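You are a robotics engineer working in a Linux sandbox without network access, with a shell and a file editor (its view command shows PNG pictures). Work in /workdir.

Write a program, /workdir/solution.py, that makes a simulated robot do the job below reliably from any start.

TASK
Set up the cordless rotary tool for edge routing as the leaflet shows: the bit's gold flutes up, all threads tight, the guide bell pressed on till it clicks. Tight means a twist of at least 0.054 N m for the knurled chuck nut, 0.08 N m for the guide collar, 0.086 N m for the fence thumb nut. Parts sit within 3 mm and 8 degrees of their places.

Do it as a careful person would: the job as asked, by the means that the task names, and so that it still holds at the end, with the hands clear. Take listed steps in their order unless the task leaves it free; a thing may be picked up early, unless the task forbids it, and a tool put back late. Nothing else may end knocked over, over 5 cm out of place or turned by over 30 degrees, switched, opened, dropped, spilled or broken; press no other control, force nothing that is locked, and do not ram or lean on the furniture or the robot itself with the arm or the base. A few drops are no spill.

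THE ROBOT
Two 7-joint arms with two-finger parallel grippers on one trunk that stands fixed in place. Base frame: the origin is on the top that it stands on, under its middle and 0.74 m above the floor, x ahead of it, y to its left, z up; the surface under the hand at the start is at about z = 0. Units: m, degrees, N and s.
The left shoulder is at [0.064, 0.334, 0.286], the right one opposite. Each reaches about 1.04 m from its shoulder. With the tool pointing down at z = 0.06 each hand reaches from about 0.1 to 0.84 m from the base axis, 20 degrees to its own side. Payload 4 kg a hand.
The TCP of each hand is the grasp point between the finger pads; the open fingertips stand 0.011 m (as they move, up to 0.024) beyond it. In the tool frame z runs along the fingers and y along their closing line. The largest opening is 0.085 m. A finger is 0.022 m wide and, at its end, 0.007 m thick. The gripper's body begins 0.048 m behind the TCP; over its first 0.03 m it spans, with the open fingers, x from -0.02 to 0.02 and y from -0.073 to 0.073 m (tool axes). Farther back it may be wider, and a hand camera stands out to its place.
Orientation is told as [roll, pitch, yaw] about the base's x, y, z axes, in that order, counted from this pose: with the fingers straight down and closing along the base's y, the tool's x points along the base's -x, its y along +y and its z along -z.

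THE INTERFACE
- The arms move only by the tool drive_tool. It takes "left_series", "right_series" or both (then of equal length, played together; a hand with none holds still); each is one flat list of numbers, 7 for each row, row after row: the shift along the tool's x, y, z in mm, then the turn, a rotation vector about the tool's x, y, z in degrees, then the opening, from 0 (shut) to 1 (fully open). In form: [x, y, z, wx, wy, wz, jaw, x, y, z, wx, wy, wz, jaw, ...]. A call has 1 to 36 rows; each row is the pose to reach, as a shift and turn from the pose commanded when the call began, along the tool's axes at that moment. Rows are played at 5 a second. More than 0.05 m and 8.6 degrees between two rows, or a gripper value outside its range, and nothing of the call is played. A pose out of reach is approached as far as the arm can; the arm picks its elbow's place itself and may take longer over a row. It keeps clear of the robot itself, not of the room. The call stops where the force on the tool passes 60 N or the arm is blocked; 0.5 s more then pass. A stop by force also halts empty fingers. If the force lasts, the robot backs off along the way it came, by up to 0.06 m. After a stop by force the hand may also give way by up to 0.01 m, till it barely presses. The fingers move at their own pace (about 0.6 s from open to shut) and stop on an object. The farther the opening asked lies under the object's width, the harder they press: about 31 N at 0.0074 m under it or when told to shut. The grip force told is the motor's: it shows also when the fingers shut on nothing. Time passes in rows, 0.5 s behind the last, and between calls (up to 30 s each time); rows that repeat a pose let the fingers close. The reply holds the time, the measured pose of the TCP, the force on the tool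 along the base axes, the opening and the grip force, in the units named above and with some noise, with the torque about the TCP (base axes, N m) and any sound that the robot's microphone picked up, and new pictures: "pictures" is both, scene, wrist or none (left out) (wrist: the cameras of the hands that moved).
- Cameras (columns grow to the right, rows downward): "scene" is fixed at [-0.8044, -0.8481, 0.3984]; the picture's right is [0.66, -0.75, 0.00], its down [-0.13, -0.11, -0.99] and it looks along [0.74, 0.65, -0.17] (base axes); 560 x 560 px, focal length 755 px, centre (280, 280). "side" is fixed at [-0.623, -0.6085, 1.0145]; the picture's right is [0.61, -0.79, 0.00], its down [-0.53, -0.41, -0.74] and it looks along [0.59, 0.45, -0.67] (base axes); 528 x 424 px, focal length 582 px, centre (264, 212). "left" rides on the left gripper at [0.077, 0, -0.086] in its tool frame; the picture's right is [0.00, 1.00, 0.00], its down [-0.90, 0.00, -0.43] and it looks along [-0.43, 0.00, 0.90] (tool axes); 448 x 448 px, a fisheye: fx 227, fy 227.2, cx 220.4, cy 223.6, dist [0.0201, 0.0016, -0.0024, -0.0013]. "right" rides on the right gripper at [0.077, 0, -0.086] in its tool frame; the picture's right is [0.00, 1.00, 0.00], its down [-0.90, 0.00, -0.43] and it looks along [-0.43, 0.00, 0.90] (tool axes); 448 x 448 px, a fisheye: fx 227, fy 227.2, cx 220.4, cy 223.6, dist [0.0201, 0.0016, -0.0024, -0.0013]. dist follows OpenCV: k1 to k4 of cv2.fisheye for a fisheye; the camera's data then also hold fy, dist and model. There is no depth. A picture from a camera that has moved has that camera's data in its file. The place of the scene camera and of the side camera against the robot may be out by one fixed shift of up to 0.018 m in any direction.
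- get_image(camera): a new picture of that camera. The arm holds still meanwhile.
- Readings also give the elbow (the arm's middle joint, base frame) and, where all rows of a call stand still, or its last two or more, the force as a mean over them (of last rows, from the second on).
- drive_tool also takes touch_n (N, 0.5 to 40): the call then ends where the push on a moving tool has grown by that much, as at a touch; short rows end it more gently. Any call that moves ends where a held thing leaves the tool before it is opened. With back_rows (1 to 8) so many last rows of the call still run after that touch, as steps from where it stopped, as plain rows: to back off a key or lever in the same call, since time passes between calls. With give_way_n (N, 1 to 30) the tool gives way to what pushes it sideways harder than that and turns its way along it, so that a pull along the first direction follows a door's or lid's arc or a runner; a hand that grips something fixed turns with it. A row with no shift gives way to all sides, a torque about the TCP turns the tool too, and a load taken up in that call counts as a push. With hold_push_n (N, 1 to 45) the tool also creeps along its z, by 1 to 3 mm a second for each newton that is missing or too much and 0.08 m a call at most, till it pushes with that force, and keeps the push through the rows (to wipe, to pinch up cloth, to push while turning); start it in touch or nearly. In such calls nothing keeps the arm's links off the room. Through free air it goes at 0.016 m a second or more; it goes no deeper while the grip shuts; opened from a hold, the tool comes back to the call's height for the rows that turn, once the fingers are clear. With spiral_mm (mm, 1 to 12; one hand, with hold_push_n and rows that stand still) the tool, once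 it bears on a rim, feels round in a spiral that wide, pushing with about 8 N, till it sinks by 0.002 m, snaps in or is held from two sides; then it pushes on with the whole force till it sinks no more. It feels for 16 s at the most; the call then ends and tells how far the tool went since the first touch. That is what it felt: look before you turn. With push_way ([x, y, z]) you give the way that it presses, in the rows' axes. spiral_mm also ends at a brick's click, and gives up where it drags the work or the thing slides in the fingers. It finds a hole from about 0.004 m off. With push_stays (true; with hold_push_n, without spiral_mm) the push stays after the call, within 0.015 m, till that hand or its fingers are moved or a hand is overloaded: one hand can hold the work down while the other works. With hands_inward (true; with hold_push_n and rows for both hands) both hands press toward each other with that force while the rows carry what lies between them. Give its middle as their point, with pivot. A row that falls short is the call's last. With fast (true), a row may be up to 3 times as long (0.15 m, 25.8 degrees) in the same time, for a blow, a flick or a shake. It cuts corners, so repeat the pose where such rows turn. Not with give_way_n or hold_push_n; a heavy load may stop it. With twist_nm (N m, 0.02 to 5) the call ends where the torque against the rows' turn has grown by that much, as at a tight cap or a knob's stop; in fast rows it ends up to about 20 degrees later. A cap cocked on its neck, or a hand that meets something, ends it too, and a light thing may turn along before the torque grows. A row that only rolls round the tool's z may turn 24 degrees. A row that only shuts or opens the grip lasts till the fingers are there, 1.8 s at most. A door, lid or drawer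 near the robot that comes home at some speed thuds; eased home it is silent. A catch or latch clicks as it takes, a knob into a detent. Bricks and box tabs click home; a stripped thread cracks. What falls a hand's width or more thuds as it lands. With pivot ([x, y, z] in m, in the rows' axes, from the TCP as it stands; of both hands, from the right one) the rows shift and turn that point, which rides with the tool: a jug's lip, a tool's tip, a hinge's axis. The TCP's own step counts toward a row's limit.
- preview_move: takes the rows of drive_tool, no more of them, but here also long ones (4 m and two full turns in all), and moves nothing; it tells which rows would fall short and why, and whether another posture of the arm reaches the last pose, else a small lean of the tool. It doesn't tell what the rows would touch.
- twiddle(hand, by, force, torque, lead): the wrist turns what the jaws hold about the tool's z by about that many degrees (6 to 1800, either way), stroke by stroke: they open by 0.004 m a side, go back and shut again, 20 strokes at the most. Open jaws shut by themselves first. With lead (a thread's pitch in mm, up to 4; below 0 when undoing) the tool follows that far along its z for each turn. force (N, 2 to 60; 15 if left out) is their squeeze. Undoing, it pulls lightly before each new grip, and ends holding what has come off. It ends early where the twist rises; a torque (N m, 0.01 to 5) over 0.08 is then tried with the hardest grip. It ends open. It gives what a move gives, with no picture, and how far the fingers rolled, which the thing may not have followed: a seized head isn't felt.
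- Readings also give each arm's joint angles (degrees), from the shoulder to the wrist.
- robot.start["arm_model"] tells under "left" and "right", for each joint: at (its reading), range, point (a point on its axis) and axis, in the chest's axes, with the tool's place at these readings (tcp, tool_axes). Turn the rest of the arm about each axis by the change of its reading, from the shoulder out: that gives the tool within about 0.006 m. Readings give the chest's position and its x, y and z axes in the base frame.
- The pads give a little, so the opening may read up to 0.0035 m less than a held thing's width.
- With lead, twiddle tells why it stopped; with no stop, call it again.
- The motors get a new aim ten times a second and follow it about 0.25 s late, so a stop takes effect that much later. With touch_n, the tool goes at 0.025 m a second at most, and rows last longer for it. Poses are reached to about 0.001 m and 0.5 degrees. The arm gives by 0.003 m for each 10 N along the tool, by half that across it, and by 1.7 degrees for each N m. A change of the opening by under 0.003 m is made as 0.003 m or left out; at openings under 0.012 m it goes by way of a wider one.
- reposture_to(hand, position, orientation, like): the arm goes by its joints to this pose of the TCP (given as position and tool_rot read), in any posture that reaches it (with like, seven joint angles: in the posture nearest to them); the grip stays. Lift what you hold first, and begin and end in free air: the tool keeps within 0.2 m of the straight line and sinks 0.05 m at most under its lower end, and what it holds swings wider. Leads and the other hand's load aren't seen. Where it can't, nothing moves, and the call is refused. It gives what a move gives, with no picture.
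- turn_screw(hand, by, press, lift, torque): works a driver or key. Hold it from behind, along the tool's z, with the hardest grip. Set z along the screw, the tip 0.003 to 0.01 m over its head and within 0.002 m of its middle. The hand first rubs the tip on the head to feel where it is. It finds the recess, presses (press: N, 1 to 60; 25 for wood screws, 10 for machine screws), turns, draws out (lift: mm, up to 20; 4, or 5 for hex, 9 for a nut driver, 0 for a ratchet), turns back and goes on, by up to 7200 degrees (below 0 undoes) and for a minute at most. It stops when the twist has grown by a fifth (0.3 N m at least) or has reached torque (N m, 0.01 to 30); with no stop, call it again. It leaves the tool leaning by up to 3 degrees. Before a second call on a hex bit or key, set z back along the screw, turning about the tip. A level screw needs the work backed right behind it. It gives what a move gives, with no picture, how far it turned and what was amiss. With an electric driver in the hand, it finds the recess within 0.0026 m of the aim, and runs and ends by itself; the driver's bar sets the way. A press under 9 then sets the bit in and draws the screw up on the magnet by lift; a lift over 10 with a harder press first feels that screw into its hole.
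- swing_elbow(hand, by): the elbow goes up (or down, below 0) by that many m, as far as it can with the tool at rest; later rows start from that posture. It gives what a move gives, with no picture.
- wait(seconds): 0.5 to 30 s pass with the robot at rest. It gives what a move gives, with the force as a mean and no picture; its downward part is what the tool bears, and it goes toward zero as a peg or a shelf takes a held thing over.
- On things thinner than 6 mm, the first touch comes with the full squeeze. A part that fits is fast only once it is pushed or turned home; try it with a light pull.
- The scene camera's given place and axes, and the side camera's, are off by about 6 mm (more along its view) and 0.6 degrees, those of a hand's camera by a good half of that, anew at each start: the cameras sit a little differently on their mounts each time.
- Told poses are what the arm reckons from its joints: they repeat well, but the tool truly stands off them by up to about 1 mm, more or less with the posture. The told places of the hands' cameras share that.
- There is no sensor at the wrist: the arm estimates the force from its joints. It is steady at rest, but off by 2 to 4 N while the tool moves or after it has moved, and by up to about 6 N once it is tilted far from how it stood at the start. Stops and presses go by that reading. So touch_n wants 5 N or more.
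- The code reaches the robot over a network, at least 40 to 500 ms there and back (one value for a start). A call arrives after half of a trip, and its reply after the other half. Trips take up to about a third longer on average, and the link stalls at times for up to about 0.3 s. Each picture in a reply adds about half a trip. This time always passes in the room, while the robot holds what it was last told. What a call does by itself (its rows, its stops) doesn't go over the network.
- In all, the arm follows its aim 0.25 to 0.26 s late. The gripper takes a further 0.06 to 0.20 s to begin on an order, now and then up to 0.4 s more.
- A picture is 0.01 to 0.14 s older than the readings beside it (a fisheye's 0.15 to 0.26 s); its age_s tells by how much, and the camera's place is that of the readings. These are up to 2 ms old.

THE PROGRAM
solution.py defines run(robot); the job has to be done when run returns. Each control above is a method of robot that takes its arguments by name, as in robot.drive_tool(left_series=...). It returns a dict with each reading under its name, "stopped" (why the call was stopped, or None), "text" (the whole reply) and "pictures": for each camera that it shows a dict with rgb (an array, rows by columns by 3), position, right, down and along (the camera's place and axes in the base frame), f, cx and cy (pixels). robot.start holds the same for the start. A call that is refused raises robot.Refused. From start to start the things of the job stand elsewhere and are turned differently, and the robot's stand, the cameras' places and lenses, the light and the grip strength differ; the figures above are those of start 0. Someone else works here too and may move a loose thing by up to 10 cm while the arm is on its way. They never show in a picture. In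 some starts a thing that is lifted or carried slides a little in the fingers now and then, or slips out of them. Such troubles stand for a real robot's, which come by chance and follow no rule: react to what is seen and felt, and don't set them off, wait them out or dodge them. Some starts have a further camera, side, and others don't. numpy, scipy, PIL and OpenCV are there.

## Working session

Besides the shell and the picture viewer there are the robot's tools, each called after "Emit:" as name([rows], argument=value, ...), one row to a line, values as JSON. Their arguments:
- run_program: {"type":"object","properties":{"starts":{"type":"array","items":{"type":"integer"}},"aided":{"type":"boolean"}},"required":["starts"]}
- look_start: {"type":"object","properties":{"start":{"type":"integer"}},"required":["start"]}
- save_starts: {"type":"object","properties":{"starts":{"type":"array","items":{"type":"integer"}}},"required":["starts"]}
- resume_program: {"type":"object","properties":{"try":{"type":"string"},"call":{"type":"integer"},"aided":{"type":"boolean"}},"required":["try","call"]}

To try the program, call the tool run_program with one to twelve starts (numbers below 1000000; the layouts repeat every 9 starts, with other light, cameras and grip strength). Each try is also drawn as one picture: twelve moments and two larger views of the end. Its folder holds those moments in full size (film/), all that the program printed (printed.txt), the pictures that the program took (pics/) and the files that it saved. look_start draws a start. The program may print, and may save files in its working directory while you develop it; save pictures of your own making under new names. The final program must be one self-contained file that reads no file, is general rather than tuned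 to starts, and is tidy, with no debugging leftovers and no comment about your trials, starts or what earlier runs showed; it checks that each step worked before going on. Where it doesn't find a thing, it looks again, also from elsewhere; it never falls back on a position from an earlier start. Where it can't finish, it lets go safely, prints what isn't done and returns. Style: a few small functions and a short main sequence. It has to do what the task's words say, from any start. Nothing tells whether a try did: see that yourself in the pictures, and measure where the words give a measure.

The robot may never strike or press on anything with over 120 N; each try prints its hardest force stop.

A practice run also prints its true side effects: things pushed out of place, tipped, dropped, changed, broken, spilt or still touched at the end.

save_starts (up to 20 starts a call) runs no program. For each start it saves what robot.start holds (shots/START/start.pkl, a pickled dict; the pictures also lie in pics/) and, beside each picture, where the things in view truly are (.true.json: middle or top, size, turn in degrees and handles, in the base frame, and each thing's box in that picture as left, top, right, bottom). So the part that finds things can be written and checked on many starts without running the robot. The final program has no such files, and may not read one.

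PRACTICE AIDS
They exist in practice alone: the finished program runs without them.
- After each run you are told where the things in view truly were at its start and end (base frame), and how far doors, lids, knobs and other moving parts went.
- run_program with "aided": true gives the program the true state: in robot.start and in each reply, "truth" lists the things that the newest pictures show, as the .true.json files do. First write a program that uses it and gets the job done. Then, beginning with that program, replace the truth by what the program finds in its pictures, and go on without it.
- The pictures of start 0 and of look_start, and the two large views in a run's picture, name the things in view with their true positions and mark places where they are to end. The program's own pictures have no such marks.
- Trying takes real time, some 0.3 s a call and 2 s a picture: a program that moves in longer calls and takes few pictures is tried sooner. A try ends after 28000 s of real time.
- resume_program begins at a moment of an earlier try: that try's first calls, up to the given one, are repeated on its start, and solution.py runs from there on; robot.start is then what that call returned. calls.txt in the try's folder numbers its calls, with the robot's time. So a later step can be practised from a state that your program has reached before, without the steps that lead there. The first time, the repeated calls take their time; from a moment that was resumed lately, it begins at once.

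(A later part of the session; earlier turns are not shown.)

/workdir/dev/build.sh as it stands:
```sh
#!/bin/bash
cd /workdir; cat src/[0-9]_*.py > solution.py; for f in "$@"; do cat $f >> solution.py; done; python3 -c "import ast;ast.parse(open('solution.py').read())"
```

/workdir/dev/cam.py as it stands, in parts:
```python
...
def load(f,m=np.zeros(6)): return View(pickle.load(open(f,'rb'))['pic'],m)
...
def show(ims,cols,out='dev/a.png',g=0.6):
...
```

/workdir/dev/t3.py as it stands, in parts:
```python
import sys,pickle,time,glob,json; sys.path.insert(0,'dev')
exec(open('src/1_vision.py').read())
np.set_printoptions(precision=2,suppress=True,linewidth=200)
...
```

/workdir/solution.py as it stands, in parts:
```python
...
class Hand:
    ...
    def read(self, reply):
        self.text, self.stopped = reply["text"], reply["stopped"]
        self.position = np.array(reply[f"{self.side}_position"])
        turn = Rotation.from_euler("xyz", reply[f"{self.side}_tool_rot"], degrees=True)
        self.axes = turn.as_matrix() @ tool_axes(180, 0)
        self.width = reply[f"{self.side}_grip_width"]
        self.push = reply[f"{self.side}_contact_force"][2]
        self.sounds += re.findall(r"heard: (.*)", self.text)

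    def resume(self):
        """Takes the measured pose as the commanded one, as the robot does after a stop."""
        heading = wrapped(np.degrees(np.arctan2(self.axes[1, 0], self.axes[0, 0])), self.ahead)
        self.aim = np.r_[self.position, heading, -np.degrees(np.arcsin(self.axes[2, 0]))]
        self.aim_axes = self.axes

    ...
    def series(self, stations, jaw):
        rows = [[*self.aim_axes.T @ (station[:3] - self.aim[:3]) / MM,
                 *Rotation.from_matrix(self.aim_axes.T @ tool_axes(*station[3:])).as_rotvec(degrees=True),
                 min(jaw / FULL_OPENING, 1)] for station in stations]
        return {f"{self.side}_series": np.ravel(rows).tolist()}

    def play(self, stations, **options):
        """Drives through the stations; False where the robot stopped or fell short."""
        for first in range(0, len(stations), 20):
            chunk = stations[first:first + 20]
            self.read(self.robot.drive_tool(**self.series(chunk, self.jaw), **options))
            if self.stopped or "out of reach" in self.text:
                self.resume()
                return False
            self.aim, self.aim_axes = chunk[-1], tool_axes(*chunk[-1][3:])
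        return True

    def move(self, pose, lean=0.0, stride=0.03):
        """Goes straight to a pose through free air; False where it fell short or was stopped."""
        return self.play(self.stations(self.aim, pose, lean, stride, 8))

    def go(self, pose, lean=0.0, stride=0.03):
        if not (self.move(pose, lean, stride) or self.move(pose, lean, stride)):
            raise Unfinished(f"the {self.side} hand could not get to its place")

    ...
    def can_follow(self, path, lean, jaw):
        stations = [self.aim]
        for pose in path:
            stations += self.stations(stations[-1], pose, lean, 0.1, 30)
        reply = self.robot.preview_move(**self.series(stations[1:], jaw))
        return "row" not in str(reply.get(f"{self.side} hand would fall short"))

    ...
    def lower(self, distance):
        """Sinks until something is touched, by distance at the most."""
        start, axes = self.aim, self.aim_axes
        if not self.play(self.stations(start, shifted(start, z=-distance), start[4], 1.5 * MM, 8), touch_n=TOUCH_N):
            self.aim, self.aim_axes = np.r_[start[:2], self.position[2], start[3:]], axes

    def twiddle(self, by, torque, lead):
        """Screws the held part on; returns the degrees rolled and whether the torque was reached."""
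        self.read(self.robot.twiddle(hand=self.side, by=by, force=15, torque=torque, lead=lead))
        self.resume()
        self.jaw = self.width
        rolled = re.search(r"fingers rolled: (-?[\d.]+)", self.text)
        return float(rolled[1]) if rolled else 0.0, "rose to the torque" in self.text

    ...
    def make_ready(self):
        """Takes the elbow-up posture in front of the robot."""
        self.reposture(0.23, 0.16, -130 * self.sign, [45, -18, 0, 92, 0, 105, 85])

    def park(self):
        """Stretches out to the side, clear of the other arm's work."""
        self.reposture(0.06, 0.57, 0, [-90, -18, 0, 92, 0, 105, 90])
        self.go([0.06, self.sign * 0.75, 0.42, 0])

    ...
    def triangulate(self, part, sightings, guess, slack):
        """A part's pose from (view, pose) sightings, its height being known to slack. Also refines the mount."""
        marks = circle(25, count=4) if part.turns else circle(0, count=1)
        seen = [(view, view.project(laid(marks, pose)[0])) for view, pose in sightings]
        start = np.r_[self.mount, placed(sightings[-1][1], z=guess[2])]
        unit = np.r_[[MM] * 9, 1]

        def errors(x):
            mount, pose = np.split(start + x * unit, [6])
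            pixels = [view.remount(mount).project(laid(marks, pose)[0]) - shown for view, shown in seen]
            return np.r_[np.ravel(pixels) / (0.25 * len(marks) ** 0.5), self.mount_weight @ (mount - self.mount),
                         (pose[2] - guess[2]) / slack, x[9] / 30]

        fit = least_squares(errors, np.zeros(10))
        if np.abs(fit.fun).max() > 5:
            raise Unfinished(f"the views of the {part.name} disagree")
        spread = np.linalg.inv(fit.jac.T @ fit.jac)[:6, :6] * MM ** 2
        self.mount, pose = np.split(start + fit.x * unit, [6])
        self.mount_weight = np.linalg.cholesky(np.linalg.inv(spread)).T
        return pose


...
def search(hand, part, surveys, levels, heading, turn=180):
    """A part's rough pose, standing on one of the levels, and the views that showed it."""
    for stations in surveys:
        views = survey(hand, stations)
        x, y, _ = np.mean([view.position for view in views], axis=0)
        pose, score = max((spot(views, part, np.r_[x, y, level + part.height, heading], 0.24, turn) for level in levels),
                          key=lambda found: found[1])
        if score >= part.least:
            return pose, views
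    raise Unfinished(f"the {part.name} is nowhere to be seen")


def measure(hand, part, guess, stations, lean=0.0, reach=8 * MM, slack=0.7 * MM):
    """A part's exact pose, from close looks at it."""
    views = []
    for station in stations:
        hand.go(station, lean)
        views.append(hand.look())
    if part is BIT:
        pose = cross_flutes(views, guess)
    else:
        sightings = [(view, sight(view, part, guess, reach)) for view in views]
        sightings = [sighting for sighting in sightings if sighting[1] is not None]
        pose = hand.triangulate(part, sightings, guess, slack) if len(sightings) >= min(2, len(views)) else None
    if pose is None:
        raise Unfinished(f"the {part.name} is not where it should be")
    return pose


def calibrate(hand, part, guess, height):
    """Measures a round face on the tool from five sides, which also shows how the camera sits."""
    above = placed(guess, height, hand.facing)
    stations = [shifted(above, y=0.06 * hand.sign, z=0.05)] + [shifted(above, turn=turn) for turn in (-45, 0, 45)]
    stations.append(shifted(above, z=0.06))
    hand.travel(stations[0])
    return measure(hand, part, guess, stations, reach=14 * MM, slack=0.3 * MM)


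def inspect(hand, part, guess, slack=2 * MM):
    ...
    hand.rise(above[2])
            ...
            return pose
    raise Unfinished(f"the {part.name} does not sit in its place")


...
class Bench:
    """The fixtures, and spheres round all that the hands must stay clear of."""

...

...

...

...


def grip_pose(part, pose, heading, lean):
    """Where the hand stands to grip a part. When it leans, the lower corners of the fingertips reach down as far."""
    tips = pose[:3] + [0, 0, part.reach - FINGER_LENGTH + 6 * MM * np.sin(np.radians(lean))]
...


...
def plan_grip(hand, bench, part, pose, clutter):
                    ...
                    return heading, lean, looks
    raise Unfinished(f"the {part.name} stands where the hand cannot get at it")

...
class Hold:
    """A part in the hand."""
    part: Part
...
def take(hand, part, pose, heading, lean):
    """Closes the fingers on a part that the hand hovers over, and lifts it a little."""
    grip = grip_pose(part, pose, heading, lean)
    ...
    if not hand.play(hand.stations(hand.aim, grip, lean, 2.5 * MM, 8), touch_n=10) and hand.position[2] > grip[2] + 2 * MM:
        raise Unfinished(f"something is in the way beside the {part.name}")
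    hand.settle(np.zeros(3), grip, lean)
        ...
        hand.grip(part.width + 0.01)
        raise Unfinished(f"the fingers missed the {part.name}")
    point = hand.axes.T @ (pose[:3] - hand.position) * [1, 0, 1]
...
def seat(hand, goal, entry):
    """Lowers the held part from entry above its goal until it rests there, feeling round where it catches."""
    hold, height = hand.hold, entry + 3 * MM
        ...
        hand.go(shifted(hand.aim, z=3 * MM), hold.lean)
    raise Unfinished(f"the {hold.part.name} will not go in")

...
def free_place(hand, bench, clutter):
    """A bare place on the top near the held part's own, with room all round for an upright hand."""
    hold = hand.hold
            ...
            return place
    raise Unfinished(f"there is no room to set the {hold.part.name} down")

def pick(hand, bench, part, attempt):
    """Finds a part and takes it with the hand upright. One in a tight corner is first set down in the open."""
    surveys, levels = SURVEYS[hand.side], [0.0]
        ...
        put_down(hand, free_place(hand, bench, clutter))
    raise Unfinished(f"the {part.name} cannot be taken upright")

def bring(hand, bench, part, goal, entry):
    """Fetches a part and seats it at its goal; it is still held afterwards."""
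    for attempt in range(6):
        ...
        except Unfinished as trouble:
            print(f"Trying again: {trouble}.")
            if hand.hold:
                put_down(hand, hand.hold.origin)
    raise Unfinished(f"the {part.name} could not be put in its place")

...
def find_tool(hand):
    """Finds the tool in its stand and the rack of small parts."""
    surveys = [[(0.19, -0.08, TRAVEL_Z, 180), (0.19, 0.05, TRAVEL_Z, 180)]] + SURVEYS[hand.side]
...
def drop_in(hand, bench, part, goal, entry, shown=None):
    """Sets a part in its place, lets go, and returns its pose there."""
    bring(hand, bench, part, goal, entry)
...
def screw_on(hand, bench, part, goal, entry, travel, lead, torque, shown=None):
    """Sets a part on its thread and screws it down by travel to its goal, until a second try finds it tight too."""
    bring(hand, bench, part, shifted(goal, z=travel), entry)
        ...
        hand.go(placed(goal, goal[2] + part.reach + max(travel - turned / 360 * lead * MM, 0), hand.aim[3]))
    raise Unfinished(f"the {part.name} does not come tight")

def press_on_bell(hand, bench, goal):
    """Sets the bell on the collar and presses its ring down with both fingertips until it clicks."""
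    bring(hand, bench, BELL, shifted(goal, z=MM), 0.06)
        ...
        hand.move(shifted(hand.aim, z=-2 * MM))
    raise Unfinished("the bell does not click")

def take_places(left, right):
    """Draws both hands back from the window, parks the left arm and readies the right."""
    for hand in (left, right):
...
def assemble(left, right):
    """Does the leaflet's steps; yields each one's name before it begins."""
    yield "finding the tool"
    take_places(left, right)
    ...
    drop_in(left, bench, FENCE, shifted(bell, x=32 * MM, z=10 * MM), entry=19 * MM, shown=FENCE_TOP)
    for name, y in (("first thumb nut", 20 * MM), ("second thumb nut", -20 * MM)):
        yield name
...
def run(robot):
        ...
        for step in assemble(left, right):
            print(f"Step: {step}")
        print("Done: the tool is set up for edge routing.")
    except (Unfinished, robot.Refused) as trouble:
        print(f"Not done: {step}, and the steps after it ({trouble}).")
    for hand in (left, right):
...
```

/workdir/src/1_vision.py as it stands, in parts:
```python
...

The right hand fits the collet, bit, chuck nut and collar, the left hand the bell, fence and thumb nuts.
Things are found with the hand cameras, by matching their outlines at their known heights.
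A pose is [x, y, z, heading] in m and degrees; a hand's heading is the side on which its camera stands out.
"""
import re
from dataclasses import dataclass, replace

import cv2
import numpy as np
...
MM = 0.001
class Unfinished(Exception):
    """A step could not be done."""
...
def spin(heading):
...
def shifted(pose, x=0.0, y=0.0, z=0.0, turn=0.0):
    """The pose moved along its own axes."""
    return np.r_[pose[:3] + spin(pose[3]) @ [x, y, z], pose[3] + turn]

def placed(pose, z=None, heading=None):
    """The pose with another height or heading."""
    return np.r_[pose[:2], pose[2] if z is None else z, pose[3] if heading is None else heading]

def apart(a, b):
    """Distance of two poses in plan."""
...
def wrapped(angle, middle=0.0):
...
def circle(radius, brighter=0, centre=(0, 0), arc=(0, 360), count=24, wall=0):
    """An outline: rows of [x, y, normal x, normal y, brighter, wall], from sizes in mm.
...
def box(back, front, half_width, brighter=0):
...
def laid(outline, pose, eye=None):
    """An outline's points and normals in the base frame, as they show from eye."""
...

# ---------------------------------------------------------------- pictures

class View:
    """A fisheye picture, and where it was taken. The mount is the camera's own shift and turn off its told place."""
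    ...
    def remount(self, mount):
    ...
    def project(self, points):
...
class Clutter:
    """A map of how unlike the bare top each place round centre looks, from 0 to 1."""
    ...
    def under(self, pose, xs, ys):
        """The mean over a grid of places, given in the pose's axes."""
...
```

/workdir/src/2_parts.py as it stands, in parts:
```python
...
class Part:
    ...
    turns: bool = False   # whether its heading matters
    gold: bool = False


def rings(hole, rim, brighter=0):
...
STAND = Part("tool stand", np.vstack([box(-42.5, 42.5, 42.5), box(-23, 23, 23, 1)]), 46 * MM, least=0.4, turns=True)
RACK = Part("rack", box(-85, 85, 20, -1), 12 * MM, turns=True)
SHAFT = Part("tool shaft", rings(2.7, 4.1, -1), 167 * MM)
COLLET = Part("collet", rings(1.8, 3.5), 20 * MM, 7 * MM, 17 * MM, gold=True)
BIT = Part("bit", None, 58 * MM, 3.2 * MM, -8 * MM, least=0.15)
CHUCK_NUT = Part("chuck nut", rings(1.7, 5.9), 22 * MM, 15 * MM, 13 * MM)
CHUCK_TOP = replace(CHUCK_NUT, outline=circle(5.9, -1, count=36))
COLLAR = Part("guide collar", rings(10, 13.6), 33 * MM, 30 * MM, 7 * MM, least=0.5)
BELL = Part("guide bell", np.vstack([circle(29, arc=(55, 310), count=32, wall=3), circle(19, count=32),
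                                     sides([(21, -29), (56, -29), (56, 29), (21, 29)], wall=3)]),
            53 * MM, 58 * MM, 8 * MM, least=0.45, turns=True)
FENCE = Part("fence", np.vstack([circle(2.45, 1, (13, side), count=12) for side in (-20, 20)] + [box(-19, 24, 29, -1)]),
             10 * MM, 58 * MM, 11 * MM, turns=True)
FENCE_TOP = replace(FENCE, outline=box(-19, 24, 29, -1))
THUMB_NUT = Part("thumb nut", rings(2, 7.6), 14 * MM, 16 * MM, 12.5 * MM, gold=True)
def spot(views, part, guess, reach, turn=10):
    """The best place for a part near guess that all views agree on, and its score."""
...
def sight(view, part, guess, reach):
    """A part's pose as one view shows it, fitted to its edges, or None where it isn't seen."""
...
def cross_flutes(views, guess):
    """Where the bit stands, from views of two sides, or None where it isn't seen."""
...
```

```bash
cd /workdir && cp -r src src_v1 && python3 - <<'EOF'
import re
p='src/1_vision.py'; s=open(p).read()
s=s.replace('''A pose is [x, y, z, heading] in m and degrees; a hand's heading is the side on which its camera stands out.
''','''A pose is [x, y, z, heading] in m and degrees. A hand's heading is the side on which its camera stands out;
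its pose may have a fifth figure, the lean of the wrist toward that side.
''')
s=s.replace("[x, y, z], pose[3] + turn]","[x, y, z], pose[3] + turn, pose[4:]]")
s=s.replace("pose[3] if heading is None else heading]","pose[3] if heading is None else heading, pose[4:]]")
s=s.replace("from dataclasses import dataclass, replace\n","from dataclasses import dataclass, replace\nfrom itertools import product\n")
open(p,'w').write(s)
EOF
cat > src/3_hand.py <<'EOF'


# ---------------------------------------------------------------- the hands

FULL_OPENING = 0.085
TRAVEL_Z = 0.29        # TCP height at which any held part clears the finished tool
HOVER_Z = 0.09         # TCP height at which open fingers clear every loose part
TOUCH_N = 8
WRIST_TURN = 152       # how far the heading may go to either side
POINTING_DOWN = np.diag([1.0, -1.0, -1.0])


def with_lean(pose):
    return np.r_[pose, 0][:5]


def tool_axes(pose):
    return Rotation.from_euler("ZY", with_lean(pose)[3:], degrees=True).as_matrix() @ POINTING_DOWN


def backed_off(pose, height):
    """The hand's pose drawn back along its fingers, to that height at least."""
    pose = with_lean(pose)
    back = max(height - pose[2], 0)
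    return shifted(pose, x=back * np.tan(np.radians(pose[4])), z=back)


class Hand:
    def __init__(self, robot, side):
        self.robot, self.side = robot, side
        self.sign = 1 if side == "left" else -1
        self.shoulder = (0.064, 0.334 * self.sign)
        self.ahead = -80 * self.sign                   # the heading in the middle of the wrist's range
        self.facing = -90 if side == "left" else 180   # the heading for work on the tool
        self.mount = np.zeros(6)
        self.mount_weight = np.diag(1 / np.array([0.003, 0.003, 0.004, 0.006, 0.006, 0.006]))
        self.hold, self.jaw, self.sounds = None, FULL_OPENING, []
        self.read(robot.start)
        self.resume()

    def read(self, reply):
        self.text, self.stopped = reply["text"], reply["stopped"]
        self.position = np.array(reply[f"{self.side}_position"])
        turn = Rotation.from_euler("xyz", reply[f"{self.side}_tool_rot"], degrees=True)
        self.axes = turn.as_matrix() @ tool_axes([0, 0, 0, 180])
        self.width = reply[f"{self.side}_grip_width"]
        self.push = reply[f"{self.side}_contact_force"][2]
        self.sounds += re.findall(r"heard: (.*)", self.text)

    def resume(self):
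        """Takes the measured pose as the commanded one, as the robot does after a stop."""
        heading = wrapped(np.degrees(np.arctan2(self.axes[1, 0], self.axes[0, 0])), self.ahead)
        self.aim = np.r_[self.position, heading, -np.degrees(np.arcsin(self.axes[2, 0]))]
        self.aim_axes = self.axes

    def stations(self, start, pose, stride, swing=8):
        goal = with_lean(placed(pose, heading=wrapped(pose[3], self.ahead)))
        count = max(np.linalg.norm(goal[:3] - start[:3]) / stride, np.linalg.norm(goal[3:] - start[3:]) / swing, 1)
        return list(np.linspace(start, goal, int(np.ceil(count)) + 1)[1:])

    def series(self, stations, jaw):
        rows = [[*self.aim_axes.T @ (station[:3] - self.aim[:3]) / MM,
                 *Rotation.from_matrix(self.aim_axes.T @ tool_axes(station)).as_rotvec(degrees=True),
                 min(jaw / FULL_OPENING, 1)] for station in stations]
        return {f"{self.side}_series": np.ravel(rows).tolist()}

    def play(self, stations, **options):
        """Drives through the stations; False where the robot stopped or fell short."""
        for first in range(0, len(stations), 20):
            chunk = stations[first:first + 20]
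            self.read(self.robot.drive_tool(**self.series(chunk, self.jaw), **options))
            if self.stopped or "out of reach" in self.text:
                self.resume()
                return False
            self.aim, self.aim_axes = chunk[-1], tool_axes(chunk[-1])
        return True

    def move(self, pose, stride=0.03):
        """Goes straight to a pose through free air; False where it fell short or was stopped."""
        return self.play(self.stations(self.aim, pose, stride))

    def go(self, pose, stride=0.03):
        if not (self.move(pose, stride) or self.move(pose, stride)):
            raise Unfinished(f"the {self.side} hand could not get to its place")

    def rise(self, height, stride=0.03):
        if self.aim[2] < height - MM:
            self.go(backed_off(self.aim, height), stride)

    def can_follow(self, path, jaw):
        stations = [self.aim]
        for pose in path:
            stations += self.stations(stations[-1], pose, 0.1, 30)
        reply = self.robot.preview_move(**self.series(stations[1:37], jaw))
        return "row" not in str(reply.get(f"{self.side} hand would fall short"))

    def ceilings(self, pose):
        """Heights for crossing over a place: the lower ones only far out, where the arm is stretched."""
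        return (TRAVEL_Z, 0.2, 0.12) if apart(pose, self.shoulder) > 0.56 else (TRAVEL_Z,)

    def routes(self, pose):
        """Ways to a pose: back along the fingers, across, and down along the fingers; the highest first."""
        goal = with_lean(placed(pose, heading=wrapped(pose[3], self.ahead)))
        for leave, arrive in sorted(product(self.ceilings(self.aim), self.ceilings(goal)), key=sum, reverse=True):
            up, down = backed_off(self.aim, leave), backed_off(goal, arrive)
            between = [placed((up + down) / 2, z=max(up[2], down[2]))] if leave != arrive else []
            yield [up, *between, down, goal]

    def follow(self, route):
        for pose in route:
            if np.abs((pose - self.aim) / [MM, MM, MM, 1, 1]).max() > 0.5:
                self.go(pose)

    def travel(self, pose):
        routes = list(self.routes(pose))
        self.follow(next((route for route in routes if self.can_follow(route, self.jaw)), routes[0]))

    def grip(self, opening):
        self.jaw = opening
        self.play([self.aim] * 2)

    def settle(self, pose):
        """Goes to a pose exactly. The joints stick, so each correction comes from above."""
        self.go(pose, stride=0.015)
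        aim = self.aim.copy()
        for _ in range(4):
            miss = pose[:2] - self.position[:2]
            if np.linalg.norm(miss) < 0.35 * MM:
                return
            aim[:2] += miss * (0.5 if np.linalg.norm(miss) < MM else 1)
            self.play([shifted(aim, z=rise) for rise in (3 * MM, 1.5 * MM, 0)])

    def lower(self, distance):
        """Sinks until something is touched, by distance at the most."""
        start, axes = self.aim, self.aim_axes
        if not self.play(self.stations(start, shifted(start, z=-distance), 1.5 * MM), touch_n=TOUCH_N):
            self.aim, self.aim_axes = placed(start, z=self.position[2]), axes

    def twiddle(self, by, torque, lead):
        """Screws the held part on; returns the degrees rolled and whether the torque was reached."""
        self.read(self.robot.twiddle(hand=self.side, by=by, force=15, torque=torque, lead=lead))
        self.resume()
        self.jaw = self.width
        rolled = re.search(r"fingers rolled: (-?[\d.]+)", self.text)
        return float(rolled[1]) if rolled else 0.0, "rose to the torque" in self.text

    def reposture(self, x, y, heading, like):
        position = [x, self.sign * y, 0.42]
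        self.read(self.robot.reposture_to(hand=self.side, position=position,
                                          orientation=[0, 0, wrapped(heading + 180)], like=like))
        self.resume()

    def make_ready(self):
        """Takes the elbow-up posture in front of the robot."""
        self.reposture(0.23, 0.16, -130 * self.sign, [45, -18, 0, 92, 0, 105, 85])

    def park(self):
        """Stretches out to the side, clear of the other arm's work."""
        self.reposture(0.06, 0.57, 0, [-90, -18, 0, 92, 0, 105, 90])
        self.go([0.06, self.sign * 0.75, 0.42, 0])

    def look(self):
        self.read(self.robot.wait(seconds=0.5))
        return View(self.robot.get_image(camera=self.side)["pictures"][self.side], self.mount)

    def triangulate(self, part, sightings, guess, slack):
        """A part's pose from (view, pose) sightings, its height being known to slack. Also refines the mount."""
        marks = circle(25, count=4) if part.turns else circle(0, count=1)
        seen = [(view, view.project(laid(marks, pose)[0])) for view, pose in sightings]
        start = np.r_[self.mount, placed(sightings[-1][1], z=guess[2])]
        unit = np.r_[[MM] * 9, 1]
        blur = 0.25 * len(marks) ** 0.5 * part.vague

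        def errors(x):
            mount, pose = np.split(start + x * unit, [6])
            pixels = [view.remount(mount).project(laid(marks, pose)[0]) - shown for view, shown in seen]
            return np.r_[np.ravel(pixels) / blur, self.mount_weight @ (mount - self.mount),
                         (pose[2] - guess[2]) / slack, x[9] / 30]

        fit = least_squares(errors, np.zeros(10))
        if np.abs(fit.fun).max() > 5:
            raise Unfinished(f"the views of the {part.name} disagree")
        spread = np.linalg.inv(fit.jac.T @ fit.jac)[:6, :6] * MM ** 2
        self.mount, pose = np.split(start + fit.x * unit, [6])
        self.mount_weight = np.linalg.cholesky(np.linalg.inv(spread)).T
        return pose
EOF
python3 - <<'EOF'
p='/workdir/src/2_parts.py'; s=open(p).read()
s=s.replace('''    gold: bool = False
''','''    gold: bool = False
    vague: float = 1.0    # how much less exactly than a plain ring its outline is found
''')
s=s.replace("FENCE_TOP = replace(FENCE, outline=box(-19, 24, 29, -1))","FENCE_TOP = replace(FENCE, outline=box(-19, 24, 29, -1), vague=8)")
s=s.replace("least=0.45, turns=True)","least=0.45, turns=True, vague=2)")
s=s.replace("7 * MM, 17 * MM, gold=True)","7 * MM, 17 * MM, least=0.5, gold=True)")
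open(p,'w').write(s)
EOF
cat > src/4_steps.py <<'EOF'


# ---------------------------------------------------------------- finding and measuring

SURVEYS = {  # pairs of hand poses from which the top is searched, the likeliest first
    "right": [[(0.19, 0.06, TRAVEL_Z, 180), (0.19, 0.18, TRAVEL_Z, 180)],
              [(0.18, 0.10, TRAVEL_Z, 90), (0.08, 0.10, TRAVEL_Z, 120)],
              [(0.20, -0.04, TRAVEL_Z, 200), (0.20, 0.04, TRAVEL_Z, 130)]],
    "left": [[(0.09, -0.13, TRAVEL_Z, -90), (0.20, -0.13, TRAVEL_Z, -90)],
             [(0.08, -0.15, TRAVEL_Z, -170), (0.16, -0.20, TRAVEL_Z, -170)],
             [(0.22, -0.22, TRAVEL_Z, -60), (0.26, -0.27, TRAVEL_Z, -90)]]}


def survey(hand, stations):
    hand.travel(stations[0])
    views = [hand.look()]
    for station in stations[1:]:
        hand.move(station)
        views.append(hand.look())
    return views


def search(hand, part, surveys, levels, heading, turn=180):
    """A part's rough pose, standing on one of the levels, and the views that showed it."""
    for stations in surveys:
        views = survey(hand, stations)
        x, y, _ = np.mean([view.position for view in views], axis=0)
        finds = [spot(views, part, np.r_[x, y, level + part.height, heading], 0.24, turn) for level in levels]
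        pose, score = max(finds, key=lambda find: find[1])
        if score >= part.least:
            return pose, views
    raise Unfinished(f"the {part.name} is nowhere to be seen")


def measure(hand, part, guess, stations, reach=8 * MM, slack=0.7 * MM):
    """A part's exact pose, from close looks at it."""
    views = []
    for station in stations:
        hand.go(station)
        views.append(hand.look())
    if part is BIT:
        pose = cross_flutes(views, guess)
    else:
        sightings = [(view, sight(view, part, guess, reach)) for view in views]
        sightings = [sighting for sighting in sightings if sighting[1] is not None]
        pose = hand.triangulate(part, sightings, guess, slack) if len(sightings) >= min(2, len(views)) else None
    if pose is None:
        raise Unfinished(f"the {part.name} is not where it should be")
    return pose


def calibrate(hand, part, guess, height):
    """Measures a round face on the tool from five sides, which also shows how the camera sits."""
    above = placed(guess, height, hand.facing)
    stations = [shifted(above, y=0.06 * hand.sign, z=0.05)] + [shifted(above, turn=turn) for turn in (-45, 0, 45)]
    stations.append(shifted(above, z=0.06))
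    hand.travel(stations[0])
    return measure(hand, part, guess, stations, reach=14 * MM, slack=0.3 * MM)


def inspect(hand, part, guess, slack=2 * MM):
    """The pose of a part on the tool, which must be close to its place."""
    above = placed(guess, max(guess[2] + 0.035, 0.23), hand.facing)
    hand.rise(above[2])
    hand.grip(FULL_OPENING)
    for turns in ((-35, 35), (15, -50)):
        try:
            pose = measure(hand, part, guess, [shifted(above, turn=turn) for turn in turns], reach=4 * MM, slack=slack)
        except Unfinished:
            continue
        if np.linalg.norm(pose[:3] - guess[:3]) < 2.5 * MM and abs(pose[3] - guess[3]) < 6:
            return pose
    raise Unfinished(f"the {part.name} does not sit in its place")


# ---------------------------------------------------------------- keeping clear

FINGER_LENGTH = 24 * MM   # from the TCP to the shut fingertips
HAND_BULK = np.array([    # spheres [x, y, z, radius] round the hand behind its fingers, in the tool's axes
    (0, -48, -58, 26), (0, 48, -58, 26), (75, 0, -95, 24), (50, -25, -165, 26), (50, 25, -165, 26),
    (0, 0, -105, 42), (0, 0, -150, 46), (0, 0, -195, 46), (0, 0, -240, 46), (0, 0, -285, 46)]) * MM


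class Bench:
    """The fixtures, and spheres round all that the hands must stay clear of."""

    def __init__(self, shaft, rack):
        self.shaft, self.rack = shaft, rack
        self.bulk = np.empty((0, 4))
        foot = placed(shaft, z=0)
        self.add(foot, [(x, y, 26, 22) for x in (-26, 0, 26) for y in (-26, 0, 26)])
        self.add(foot, [(0, 0, z, 25) for z in range(60, 200, 20)])
        self.add(np.zeros(4), [(0, 0, 30, 52), (45, 0, 65, 28)] + [(0, 0, z, 22) for z in range(100, 400, 30)])
        self.add(np.zeros(4), [(60, y, z, 55) for y in (-332, 332) for z in range(20, 320, 40)])

    def add(self, pose, spheres):
        spheres = np.array(spheres) * MM
        self.bulk = np.vstack([self.bulk, np.c_[spheres[:, :3] @ spin(pose[3]).T + pose[:3], spheres[:, 3]]])

    def clearance(self, path, jaw):
        fingers = [(0, side * (jaw / 2 + aside), z, 0.012)
                   for side in (-1, 1) for aside, z in ((0, 0.012), (0.01, -0.02))]
        hand = np.vstack([HAND_BULK, fingers])
        poses = np.vstack([np.linspace(a, b, 8) for a, b in zip(path, path[1:])])
        centres = np.array([pose[:3] + hand[:, :3] @ tool_axes(pose).T for pose in poses])
        gaps = np.linalg.norm(centres[:, :, None] - self.bulk[:, :3], axis=3) - hand[:, 3:] - self.bulk[:, 3]
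        return gaps.min()

    def approach(self, hand, path, grip, jaw):
        """A clear route to the start of a path that ends over a grip pose, or None."""
        descent = [path[-1], grip]
        if self.clearance(descent, jaw) > 4 * MM:
            for route in hand.routes(path[0]):
                if self.clearance(route[-2:] + path, hand.jaw) > 4 * MM and hand.can_follow(route + path + [grip], jaw):
                    return route
        return None


def grip_pose(part, pose, heading, lean):
    """Where the hand stands to grip a part. When it leans, the lower corners of the fingertips reach down as far."""
    tips = pose[:3] + [0, 0, part.reach - FINGER_LENGTH + 6 * MM * np.sin(np.radians(abs(lean)))]
    return np.r_[tips - tool_axes([0, 0, 0, heading, lean]) @ [lean / 6 * MM, 0, FINGER_LENGTH], heading, lean]


def grip_choices(hand, bench, part, pose, clutter):
    """The poses in which a part can be gripped: upright before leaning, and the freest first."""
    pads = (part.width / 2 + np.arange(5, 15, 3) * MM) * [[-1], [1]]

    def cost(grip):
        room = bench.clearance([backed_off(grip, 0.12), grip], part.width + 0.01)
        return (4 * clutter.under(placed(pose, heading=grip[3]), np.arange(-12, 13, 4) * MM, pads.ravel())
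                + clutter.under(grip, np.arange(50, 101, 10) * MM, np.arange(-40, 41, 10) * MM)
                + 60 * max(0.03 - room, 0) + abs(grip[3] - hand.facing) / 180)

    for leans in ((0,), (15, -15), (25, -25), (35, -35)):
        turns = range(0, 360, 15) if not part.turns else (0, 90, 180, 270) if part is FENCE and leans[0] else (0,)
        headings = [wrapped(pose[3] + turn, hand.ahead) for turn in turns]
        headings = [heading for heading in headings
                    if abs(heading - hand.ahead) <= WRIST_TURN and (part.turns or abs(heading - hand.facing) <= 135)]
        yield from sorted((grip_pose(part, pose, *way) for way in product(headings, leans)), key=cost)[:8]


def plan_grip(hand, bench, part, pose, clutter):
    """The pose for gripping a part, the poses from which the hand looks at it first, and the route there."""
    for grip in grip_choices(hand, bench, part, pose, clutter):
        hover = backed_off(grip, max(HOVER_Z, grip[2] + 0.035))
        for turns in [(0,)] if grip[4] else [(-35, 35), (60, 0), (-60, 0), (0,)]:
            looks = [shifted(hover, turn=turn) for turn in turns]
            if all(abs(look[3] - hand.ahead) <= WRIST_TURN for look in looks):
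                route = bench.approach(hand, [*looks, hover], grip, part.width + 0.01)
                if route:
                    return grip, looks, route
    raise Unfinished(f"the {part.name} stands where the hand cannot get at it")


# ---------------------------------------------------------------- picking up and putting in

PECKS = [(0, 0), (0, 0), (0.8, 0), (-0.8, 0), (0, 0.8), (0, -0.8), (1.6, 0), (-1.6, 0),
         (0.8, 1.4), (-0.8, -1.4), (-0.8, 1.4), (0.8, -1.4), (2.4, 0), (-2.4, 0)]


@dataclass
class Hold:
    """A part in the hand."""
    part: Part
    origin: np.ndarray    # where it stood, with the hand's heading
    point: np.ndarray     # the middle of its top face, in the tool's axes
    lean: float

    def hand_at(self, pose):
        """The hand's pose that puts the part at a pose."""
        return np.r_[pose[:3] - tool_axes([*pose, self.lean]) @ self.point, pose[3], self.lean]


def held_pose(hand):
    return np.r_[hand.position + hand.axes @ hand.hold.point, hand.aim[3]]


def fits_grip(hand, part):
    return 0.75 * part.width - 1.5 * MM < hand.width < part.width + 2.5 * MM


def check_hold(hand):
    part = hand.hold.part
    view = hand.look()
    if not fits_grip(hand, part):
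        hand.hold = None
        raise Unfinished(f"the {part.name} slipped out of the fingers")
    if part is not BIT:
        return sight(view, part, held_pose(hand), 8 * MM)


def take(hand, part, pose, heading, lean):
    """Closes the fingers on a part that the hand hovers over, and lifts it a little."""
    grip = grip_pose(part, pose, heading, lean)
    hand.go(backed_off(grip, hand.aim[2]))
    hand.grip(part.width + 0.01)
    hand.go(backed_off(grip, grip[2] + 0.022))
    if not hand.play(hand.stations(hand.aim, grip, 2.5 * MM), touch_n=10) and hand.position[2] > grip[2] + 2 * MM:
        raise Unfinished(f"something is in the way beside the {part.name}")
    hand.settle(grip)
    hand.grip(0)
    if not fits_grip(hand, part):
        hand.grip(part.width + 0.01)
        raise Unfinished(f"the fingers missed the {part.name}")
    point = hand.axes.T @ (pose[:3] - hand.position) * [1, 0, 1]
    hand.hold = Hold(part, placed(pose, heading=heading), point, lean)
    check_hold(hand)
    hand.go(shifted(hand.aim, z=0.025), stride=0.005)


def carry(hand, pose):
    hand.travel(hand.hold.hand_at(pose))
    check_hold(hand)


def seat(hand, goal, entry):
    """Lowers the held part from entry above its goal until it rests there, feeling round where it catches."""
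    hold, height = hand.hold, entry + 3 * MM
    for x, y in PECKS:
        hand.settle(hold.hand_at(shifted(goal, x * MM, y * MM, height)))
        hand.lower(height + 3 * MM)
        short = held_pose(hand)[2] - goal[2]
        if short < max(1.8 * MM, 0.3 * min(entry, 0.02)):
            return
        height = short + 3 * MM
        hand.go(shifted(hand.aim, z=3 * MM))
    raise Unfinished(f"the {hold.part.name} will not go in")


def let_go(hand):
    hand.grip(hand.width + 0.01)
    hand.hold = None


def put_down(hand, pose):
    carry(hand, shifted(pose, z=0.025))
    seat(hand, pose, 0.015)
    let_go(hand)


def free_place(hand, bench, clutter):
    """A bare place on the top near the held part's own, with room all round for an upright hand."""
    hold = hand.hold
    steps = np.arange(-0.2, 0.21, 0.02)
    patch = np.linspace(-1, 1, 15) * (hold.part.width / 2 + 0.025)
    places = [placed(hold.origin + [x, y, 0, 0], z=hold.part.height) for x in steps for y in steps]
    places = [place for place in places if 0.29 < apart(place, hand.shoulder) < 0.68
              and (np.linalg.norm(bench.bulk[:, :2] - place[:2], axis=1) - bench.bulk[:, 3]).min() > 0.09]
    for place in sorted(places, key=lambda p: 10 * clutter.under(p, patch, patch) + apart(p, hold.origin))[:12]:
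        if bench.approach(hand, [hold.hand_at(shifted(place, z=0.025))], hold.hand_at(place), hand.width + 0.01):
            return place
    raise Unfinished(f"there is no room to set the {hold.part.name} down")


def pick(hand, bench, part, attempt):
    """Finds a part and takes it with the hand upright. One in a tight corner is first set down in the open."""
    surveys, levels = SURVEYS[hand.side], [0.0]
    if part in (COLLET, BIT, CHUCK_NUT):
        over = placed(bench.rack, 0.13)
        surveys = [[placed(shifted(over, x=x), heading=hand.facing) for x in (0.045, -0.025)]] + surveys
        levels = {COLLET: [RACK.height + MM], BIT: [RACK.height], CHUCK_NUT: [RACK.height, 0.0]}[part]
    surveys = surveys[attempt // 2:] + surveys[:attempt // 2]
    for _ in range(2):
        hand.rise(0.12)
        hand.grip(FULL_OPENING)
        guess, views = search(hand, part, surveys, levels, hand.facing)
        clutter = Clutter(views, guess)
        grip, looks, route = plan_grip(hand, bench, part, guess, clutter)
        hand.follow(route)
        pose = measure(hand, part, guess, looks)
        take(hand, part, pose, grip[3] + part.turns * wrapped(pose[3] - guess[3]), grip[4])
        if not grip[4]:
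            return
        put_down(hand, free_place(hand, bench, clutter))
    raise Unfinished(f"the {part.name} cannot be taken upright")


def bring(hand, bench, part, goal, entry):
    """Fetches a part and seats it at its goal; it is still held afterwards."""
    for attempt in range(6):
        try:
            pick(hand, bench, part, attempt)
            goal = goal if part.turns else placed(goal, heading=hand.facing)
            carry(hand, shifted(goal, z=entry + 0.015))
            seat(hand, goal, entry)
            return
        except Unfinished as trouble:
            print(f"Trying again: {trouble}.")
            if hand.hold:
                put_down(hand, hand.hold.origin)
    raise Unfinished(f"the {part.name} could not be put in its place")


# ---------------------------------------------------------------- the steps

def find_tool(hand):
    """Finds the tool in its stand and the rack of small parts."""
    surveys = [[(0.19, -0.08, TRAVEL_Z, 180), (0.19, 0.05, TRAVEL_Z, 180)]] + SURVEYS[hand.side]
    stand, _ = search(hand, STAND, surveys, [0.0], -90, turn=45)
    rack, _ = search(hand, RACK, SURVEYS[hand.side], [0.0], stand[3], turn=90)
    shaft = calibrate(hand, SHAFT, placed(stand, z=SHAFT.height), SHAFT.height + 0.03)
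    return Bench(shaft, rack)


def drop_in(hand, bench, part, goal, entry, shown=None):
    """Sets a part in its place, lets go, and returns its pose there."""
    bring(hand, bench, part, goal, entry)
    let_go(hand)
    return inspect(hand, shown or part, goal)


def screw_on(hand, bench, part, goal, entry, travel, lead, torque, shown=None):
    """Sets a part on its thread and screws it down by travel to its goal, until a second try finds it tight too."""
    bring(hand, bench, part, shifted(goal, z=travel), entry)
    let_go(hand)
    turned = 0
    for _ in range(8):
        hand.go(placed(goal, goal[2] + part.reach + max(travel - turned / 360 * lead * MM, 0), hand.aim[3]))
        rolled, tight = hand.twiddle(720, torque, lead)
        if tight and rolled < 15:
            return inspect(hand, shown or part, goal)
        turned += rolled
    raise Unfinished(f"the {part.name} does not come tight")


def press_on_bell(hand, bench, goal):
    """Sets the bell on the collar and presses its ring down with both fingertips until it clicks."""
    hand.sounds.clear()
    bring(hand, bench, BELL, shifted(goal, z=MM), 0.06)
    let_go(hand)
    hand.rise(goal[2] + 0.03)
    hand.grip(0.041)
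    hand.settle(shifted(goal, z=0.028))
    for _ in range(20):
        if re.search("snap|click", " ".join(hand.sounds)):
            bench.add(goal, [(x, y, 5, 20) for x in (-10, 15, 40) for y in (-14, 14)])
            return inspect(hand, BELL, goal)
        if hand.push > 52:
            break
        hand.move(shifted(hand.aim, z=-2 * MM))
    raise Unfinished("the bell does not click")


def take_places(left, right):
    """Draws both hands back from the window, parks the left arm and readies the right."""
    for hand in (left, right):
        hand.rise(0.45)
        hand.go(np.r_[0.25, hand.aim[1:4]])
    left.go([0.23, 0.16, 0.42, -130])
    left.make_ready()
    left.park()
    right.make_ready()


def change_arms(left, right):
    right.rise(0.35)
    right.go([0.23, -0.16, 0.42, 130])
    right.park()
    left.go([0.06, 0.57, 0.42, 0])
    left.make_ready()


def assemble(left, right):
    """Does the leaflet's steps; yields each one's name before it begins."""
    yield "finding the tool"
    take_places(left, right)
    bench = find_tool(right)
    shaft = bench.shaft
    yield "collet"
    collet = drop_in(right, bench, COLLET, shifted(shaft, z=8 * MM), entry=12 * MM)
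    yield "bit"
    tip = drop_in(right, bench, BIT, placed(collet, shaft[2] + 45 * MM), entry=21 * MM)
    yield "chuck nut"
    nut = screw_on(right, bench, CHUCK_NUT, placed((tip + shaft) / 2, shaft[2] + 13 * MM), entry=52 * MM,
                   travel=2.2 * MM, lead=0.8, torque=0.1, shown=CHUCK_TOP)
    yield "guide collar"
    screw_on(right, bench, COLLAR, placed(nut, shaft[2] + 7.5 * MM), entry=67 * MM,
             travel=3.5 * MM, lead=2, torque=0.15)
    yield "guide bell"
    change_arms(left, right)
    nut = calibrate(left, CHUCK_TOP, placed(nut, shaft[2] + 13 * MM), shaft[2] + 0.065)
    bell = press_on_bell(left, bench, shifted(nut, z=26.5 * MM))
    yield "fence"
    drop_in(left, bench, FENCE, shifted(bell, x=32 * MM, z=10 * MM), entry=19 * MM, shown=FENCE_TOP)
    for name, y in (("first thumb nut", 20 * MM), ("second thumb nut", -20 * MM)):
        yield name
        screw_on(left, bench, THUMB_NUT, shifted(bell, 45 * MM, y, 24 * MM), entry=6 * MM,
                 travel=3.6 * MM, lead=0.7, torque=0.15)


def run(robot):
    left, right = Hand(robot, "left"), Hand(robot, "right")
    step = None
    try:
        for step in assemble(left, right):
            print(f"Step: {step}")
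        print("Done: the tool is set up for edge routing.")
    except (Unfinished, robot.Refused) as trouble:
        print(f"Not done: {step}, and the steps after it ({trouble}).")
    for hand in (left, right):
        hand.move(backed_off(hand.aim, 0.35))
EOF
cat > dev/log.py <<'EOF'


import pickle as _pk, time as _time
np.set_printoptions(precision=2,suppress=True,linewidth=260)
def _mm(p): return None if p is None else np.array(p,float)*([1e3]*3+[1]*(len(p)-3))
_N=[0]; _TRUTH={}; _HANDS=[]; _BENCH=[None]
class _Robot:
    def __init__(s,r): s._r=r; s.start=r.start; s.Refused=r.Refused
    def __getattr__(s,n):
        f=getattr(s._r,n)
        def g(**k):
            _N[0]+=1; r=f(**k)
            if n=='get_image': _note(r)
            if n=='preview_move': s.preview=r['text']
            return r
        return g
def _note(r):
    tr=r.get('truth')
    if not tr: return
    if isinstance(tr,dict): tr=tr.get('things',tr)
    held=[h for h in _HANDS if h.hold]
    for t in tr:
        c=np.array(t['centre']); key=t['name']; old=_TRUTH.setdefault(key,[])
        if held and held[0].hold.part.name in key and np.linalg.norm(c-held[0].position)<0.07:
            h=held[0]; print('    TRUE in hand',key,h.axes.T@(c-h.position)*1e3,'tilt',t['tilt'],'yaw',t['yaw']-h.aim[3],'w',h.width)
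        elif not any(np.linalg.norm(c-o)<0.0012 for o in old):
            if old and not ('thumb' in key and len(old)==1): print('    TRUE moved',key,c*1e3,'yaw',t['yaw'],'tilt',t['tilt'])
            old.append(c)
_read=Hand.read
def _r(self,reply):
    _read(self,reply); self.reply=reply; self.q=reply[self.side+'_joint angles']; self.force=reply[self.side+'_contact_force']
    if self not in _HANDS: _HANDS.append(self)
    x=[l for l in reply['text'].split('\n') if l and not l.startswith(('left_','right_','chest','t:','left joints','right joints','truth'))]
    if x and hasattr(self,'aim'): print('    ! #%d t=%.0f'%(_N[0],reply['t']),self.side[0],_mm(self.position),self.force,'w',self.width,' | '.join(x).replace('the force on the tool changed by as much as was asked; the commanded pose now lies on the row\'s line, as far along as the tool got','touch')[:230])
Hand.read=_r
def _wrap(owner,name,show):
    f=getattr(owner,name) if not isinstance(owner,dict) else owner[name]
    def g(*a,**k):
        r=f(*a,**k); show(r,*a,**k); return r
    if isinstance(owner,dict): owner[name]=g
    else: setattr(owner,name,g)
G=globals()
_wrap(G,'spot',lambda r,v,p,g,reach,turn=0:print('    spot #%d'%_N[0],p.name,len(v),_mm(r[0]),'%.2f'%r[1]))
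_wrap(G,'cross_flutes',lambda r,v,g:print('    flutes',_mm(r),'guess',_mm(g)))
_wrap(Hand,'triangulate',lambda r,h,p,s,g,sl:print('  tri',p.name,_mm(r),'guess',_mm(g),'mount',h.mount[:3]*1e3,np.degrees(h.mount[3:]),'each',*[_mm(x[1]) for x in s[:2]]))
_wrap(Hand,'settle',lambda r,h,pose:print('  settle #%d'%_N[0],_mm(pose),'miss',(h.position-pose[:3])*1e3,'q',np.round(h.q).astype(int)))
_wrap(Hand,'lower',lambda r,h,d:print('  lower',_mm(h.position),h.force,'top',_mm(held_pose(h)) if h.hold else ''))
_wrap(Hand,'move',lambda r,h,pose,*a,**k:r or print('  SHORT',_mm(pose),_mm(h.position),h.q))
_wrap(Hand,'can_follow',lambda r,h,path,jaw:r or print('    cannot follow',_mm(path[-1]),'z',[round(p[2],2) for p in path[:4]],h.robot.preview[28:130]))
_wrap(G,'plan_grip',lambda r,h,b,p,*a:print('  plan',p.name,_mm(r[0]),[float(l[3]) for l in r[1]]))
_wrap(G,'free_place',lambda r,*a:print('  free place',_mm(r)))
_wrap(G,'check_hold',lambda r,h:print('  in hand #%d'%_N[0],h.hold.part.name,None if r is None else np.r_[h.axes.T@(r[:3]-held_pose(h)[:3])*1e3,r[3]-h.aim[3]],'point',h.hold.point*1e3,'w',h.width))
_wrap(G,'find_tool',lambda r,h:_BENCH.__setitem__(0,r))
_wrap(Hand,'grip',lambda r,h,o:o or print('  shut',h.width))
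def _save(name,*objs):
    _pk.dump([{k:v for k,v in o.__dict__.items() if k not in('robot','reply')} if isinstance(o,(Hand,Bench)) else o for o in objs],open(name+'.state','wb'))
def _load(f,*objs):
    s=_pk.load(open(f,'rb'))
    for h,d in zip(objs,s): h.__dict__.update(d)
    return s[len(objs):]
_as=assemble
def assemble(l,r):
    for s in _as(l,r):
        print('== #%d t'%_N[0],max(l.reply['t'],r.reply['t']),'real',round(_time.time()-_T0))
        if _BENCH[0]: _save('s%d'%_N[0],l,r,_BENCH[0])
        yield s
_T0=_time.time()
_run=run
def run(robot):
    _run(_Robot(robot))
    print('\n'*3+'.'*1500)
EOF
dev/build.sh dev/log.py
```

```text
(no output)
```

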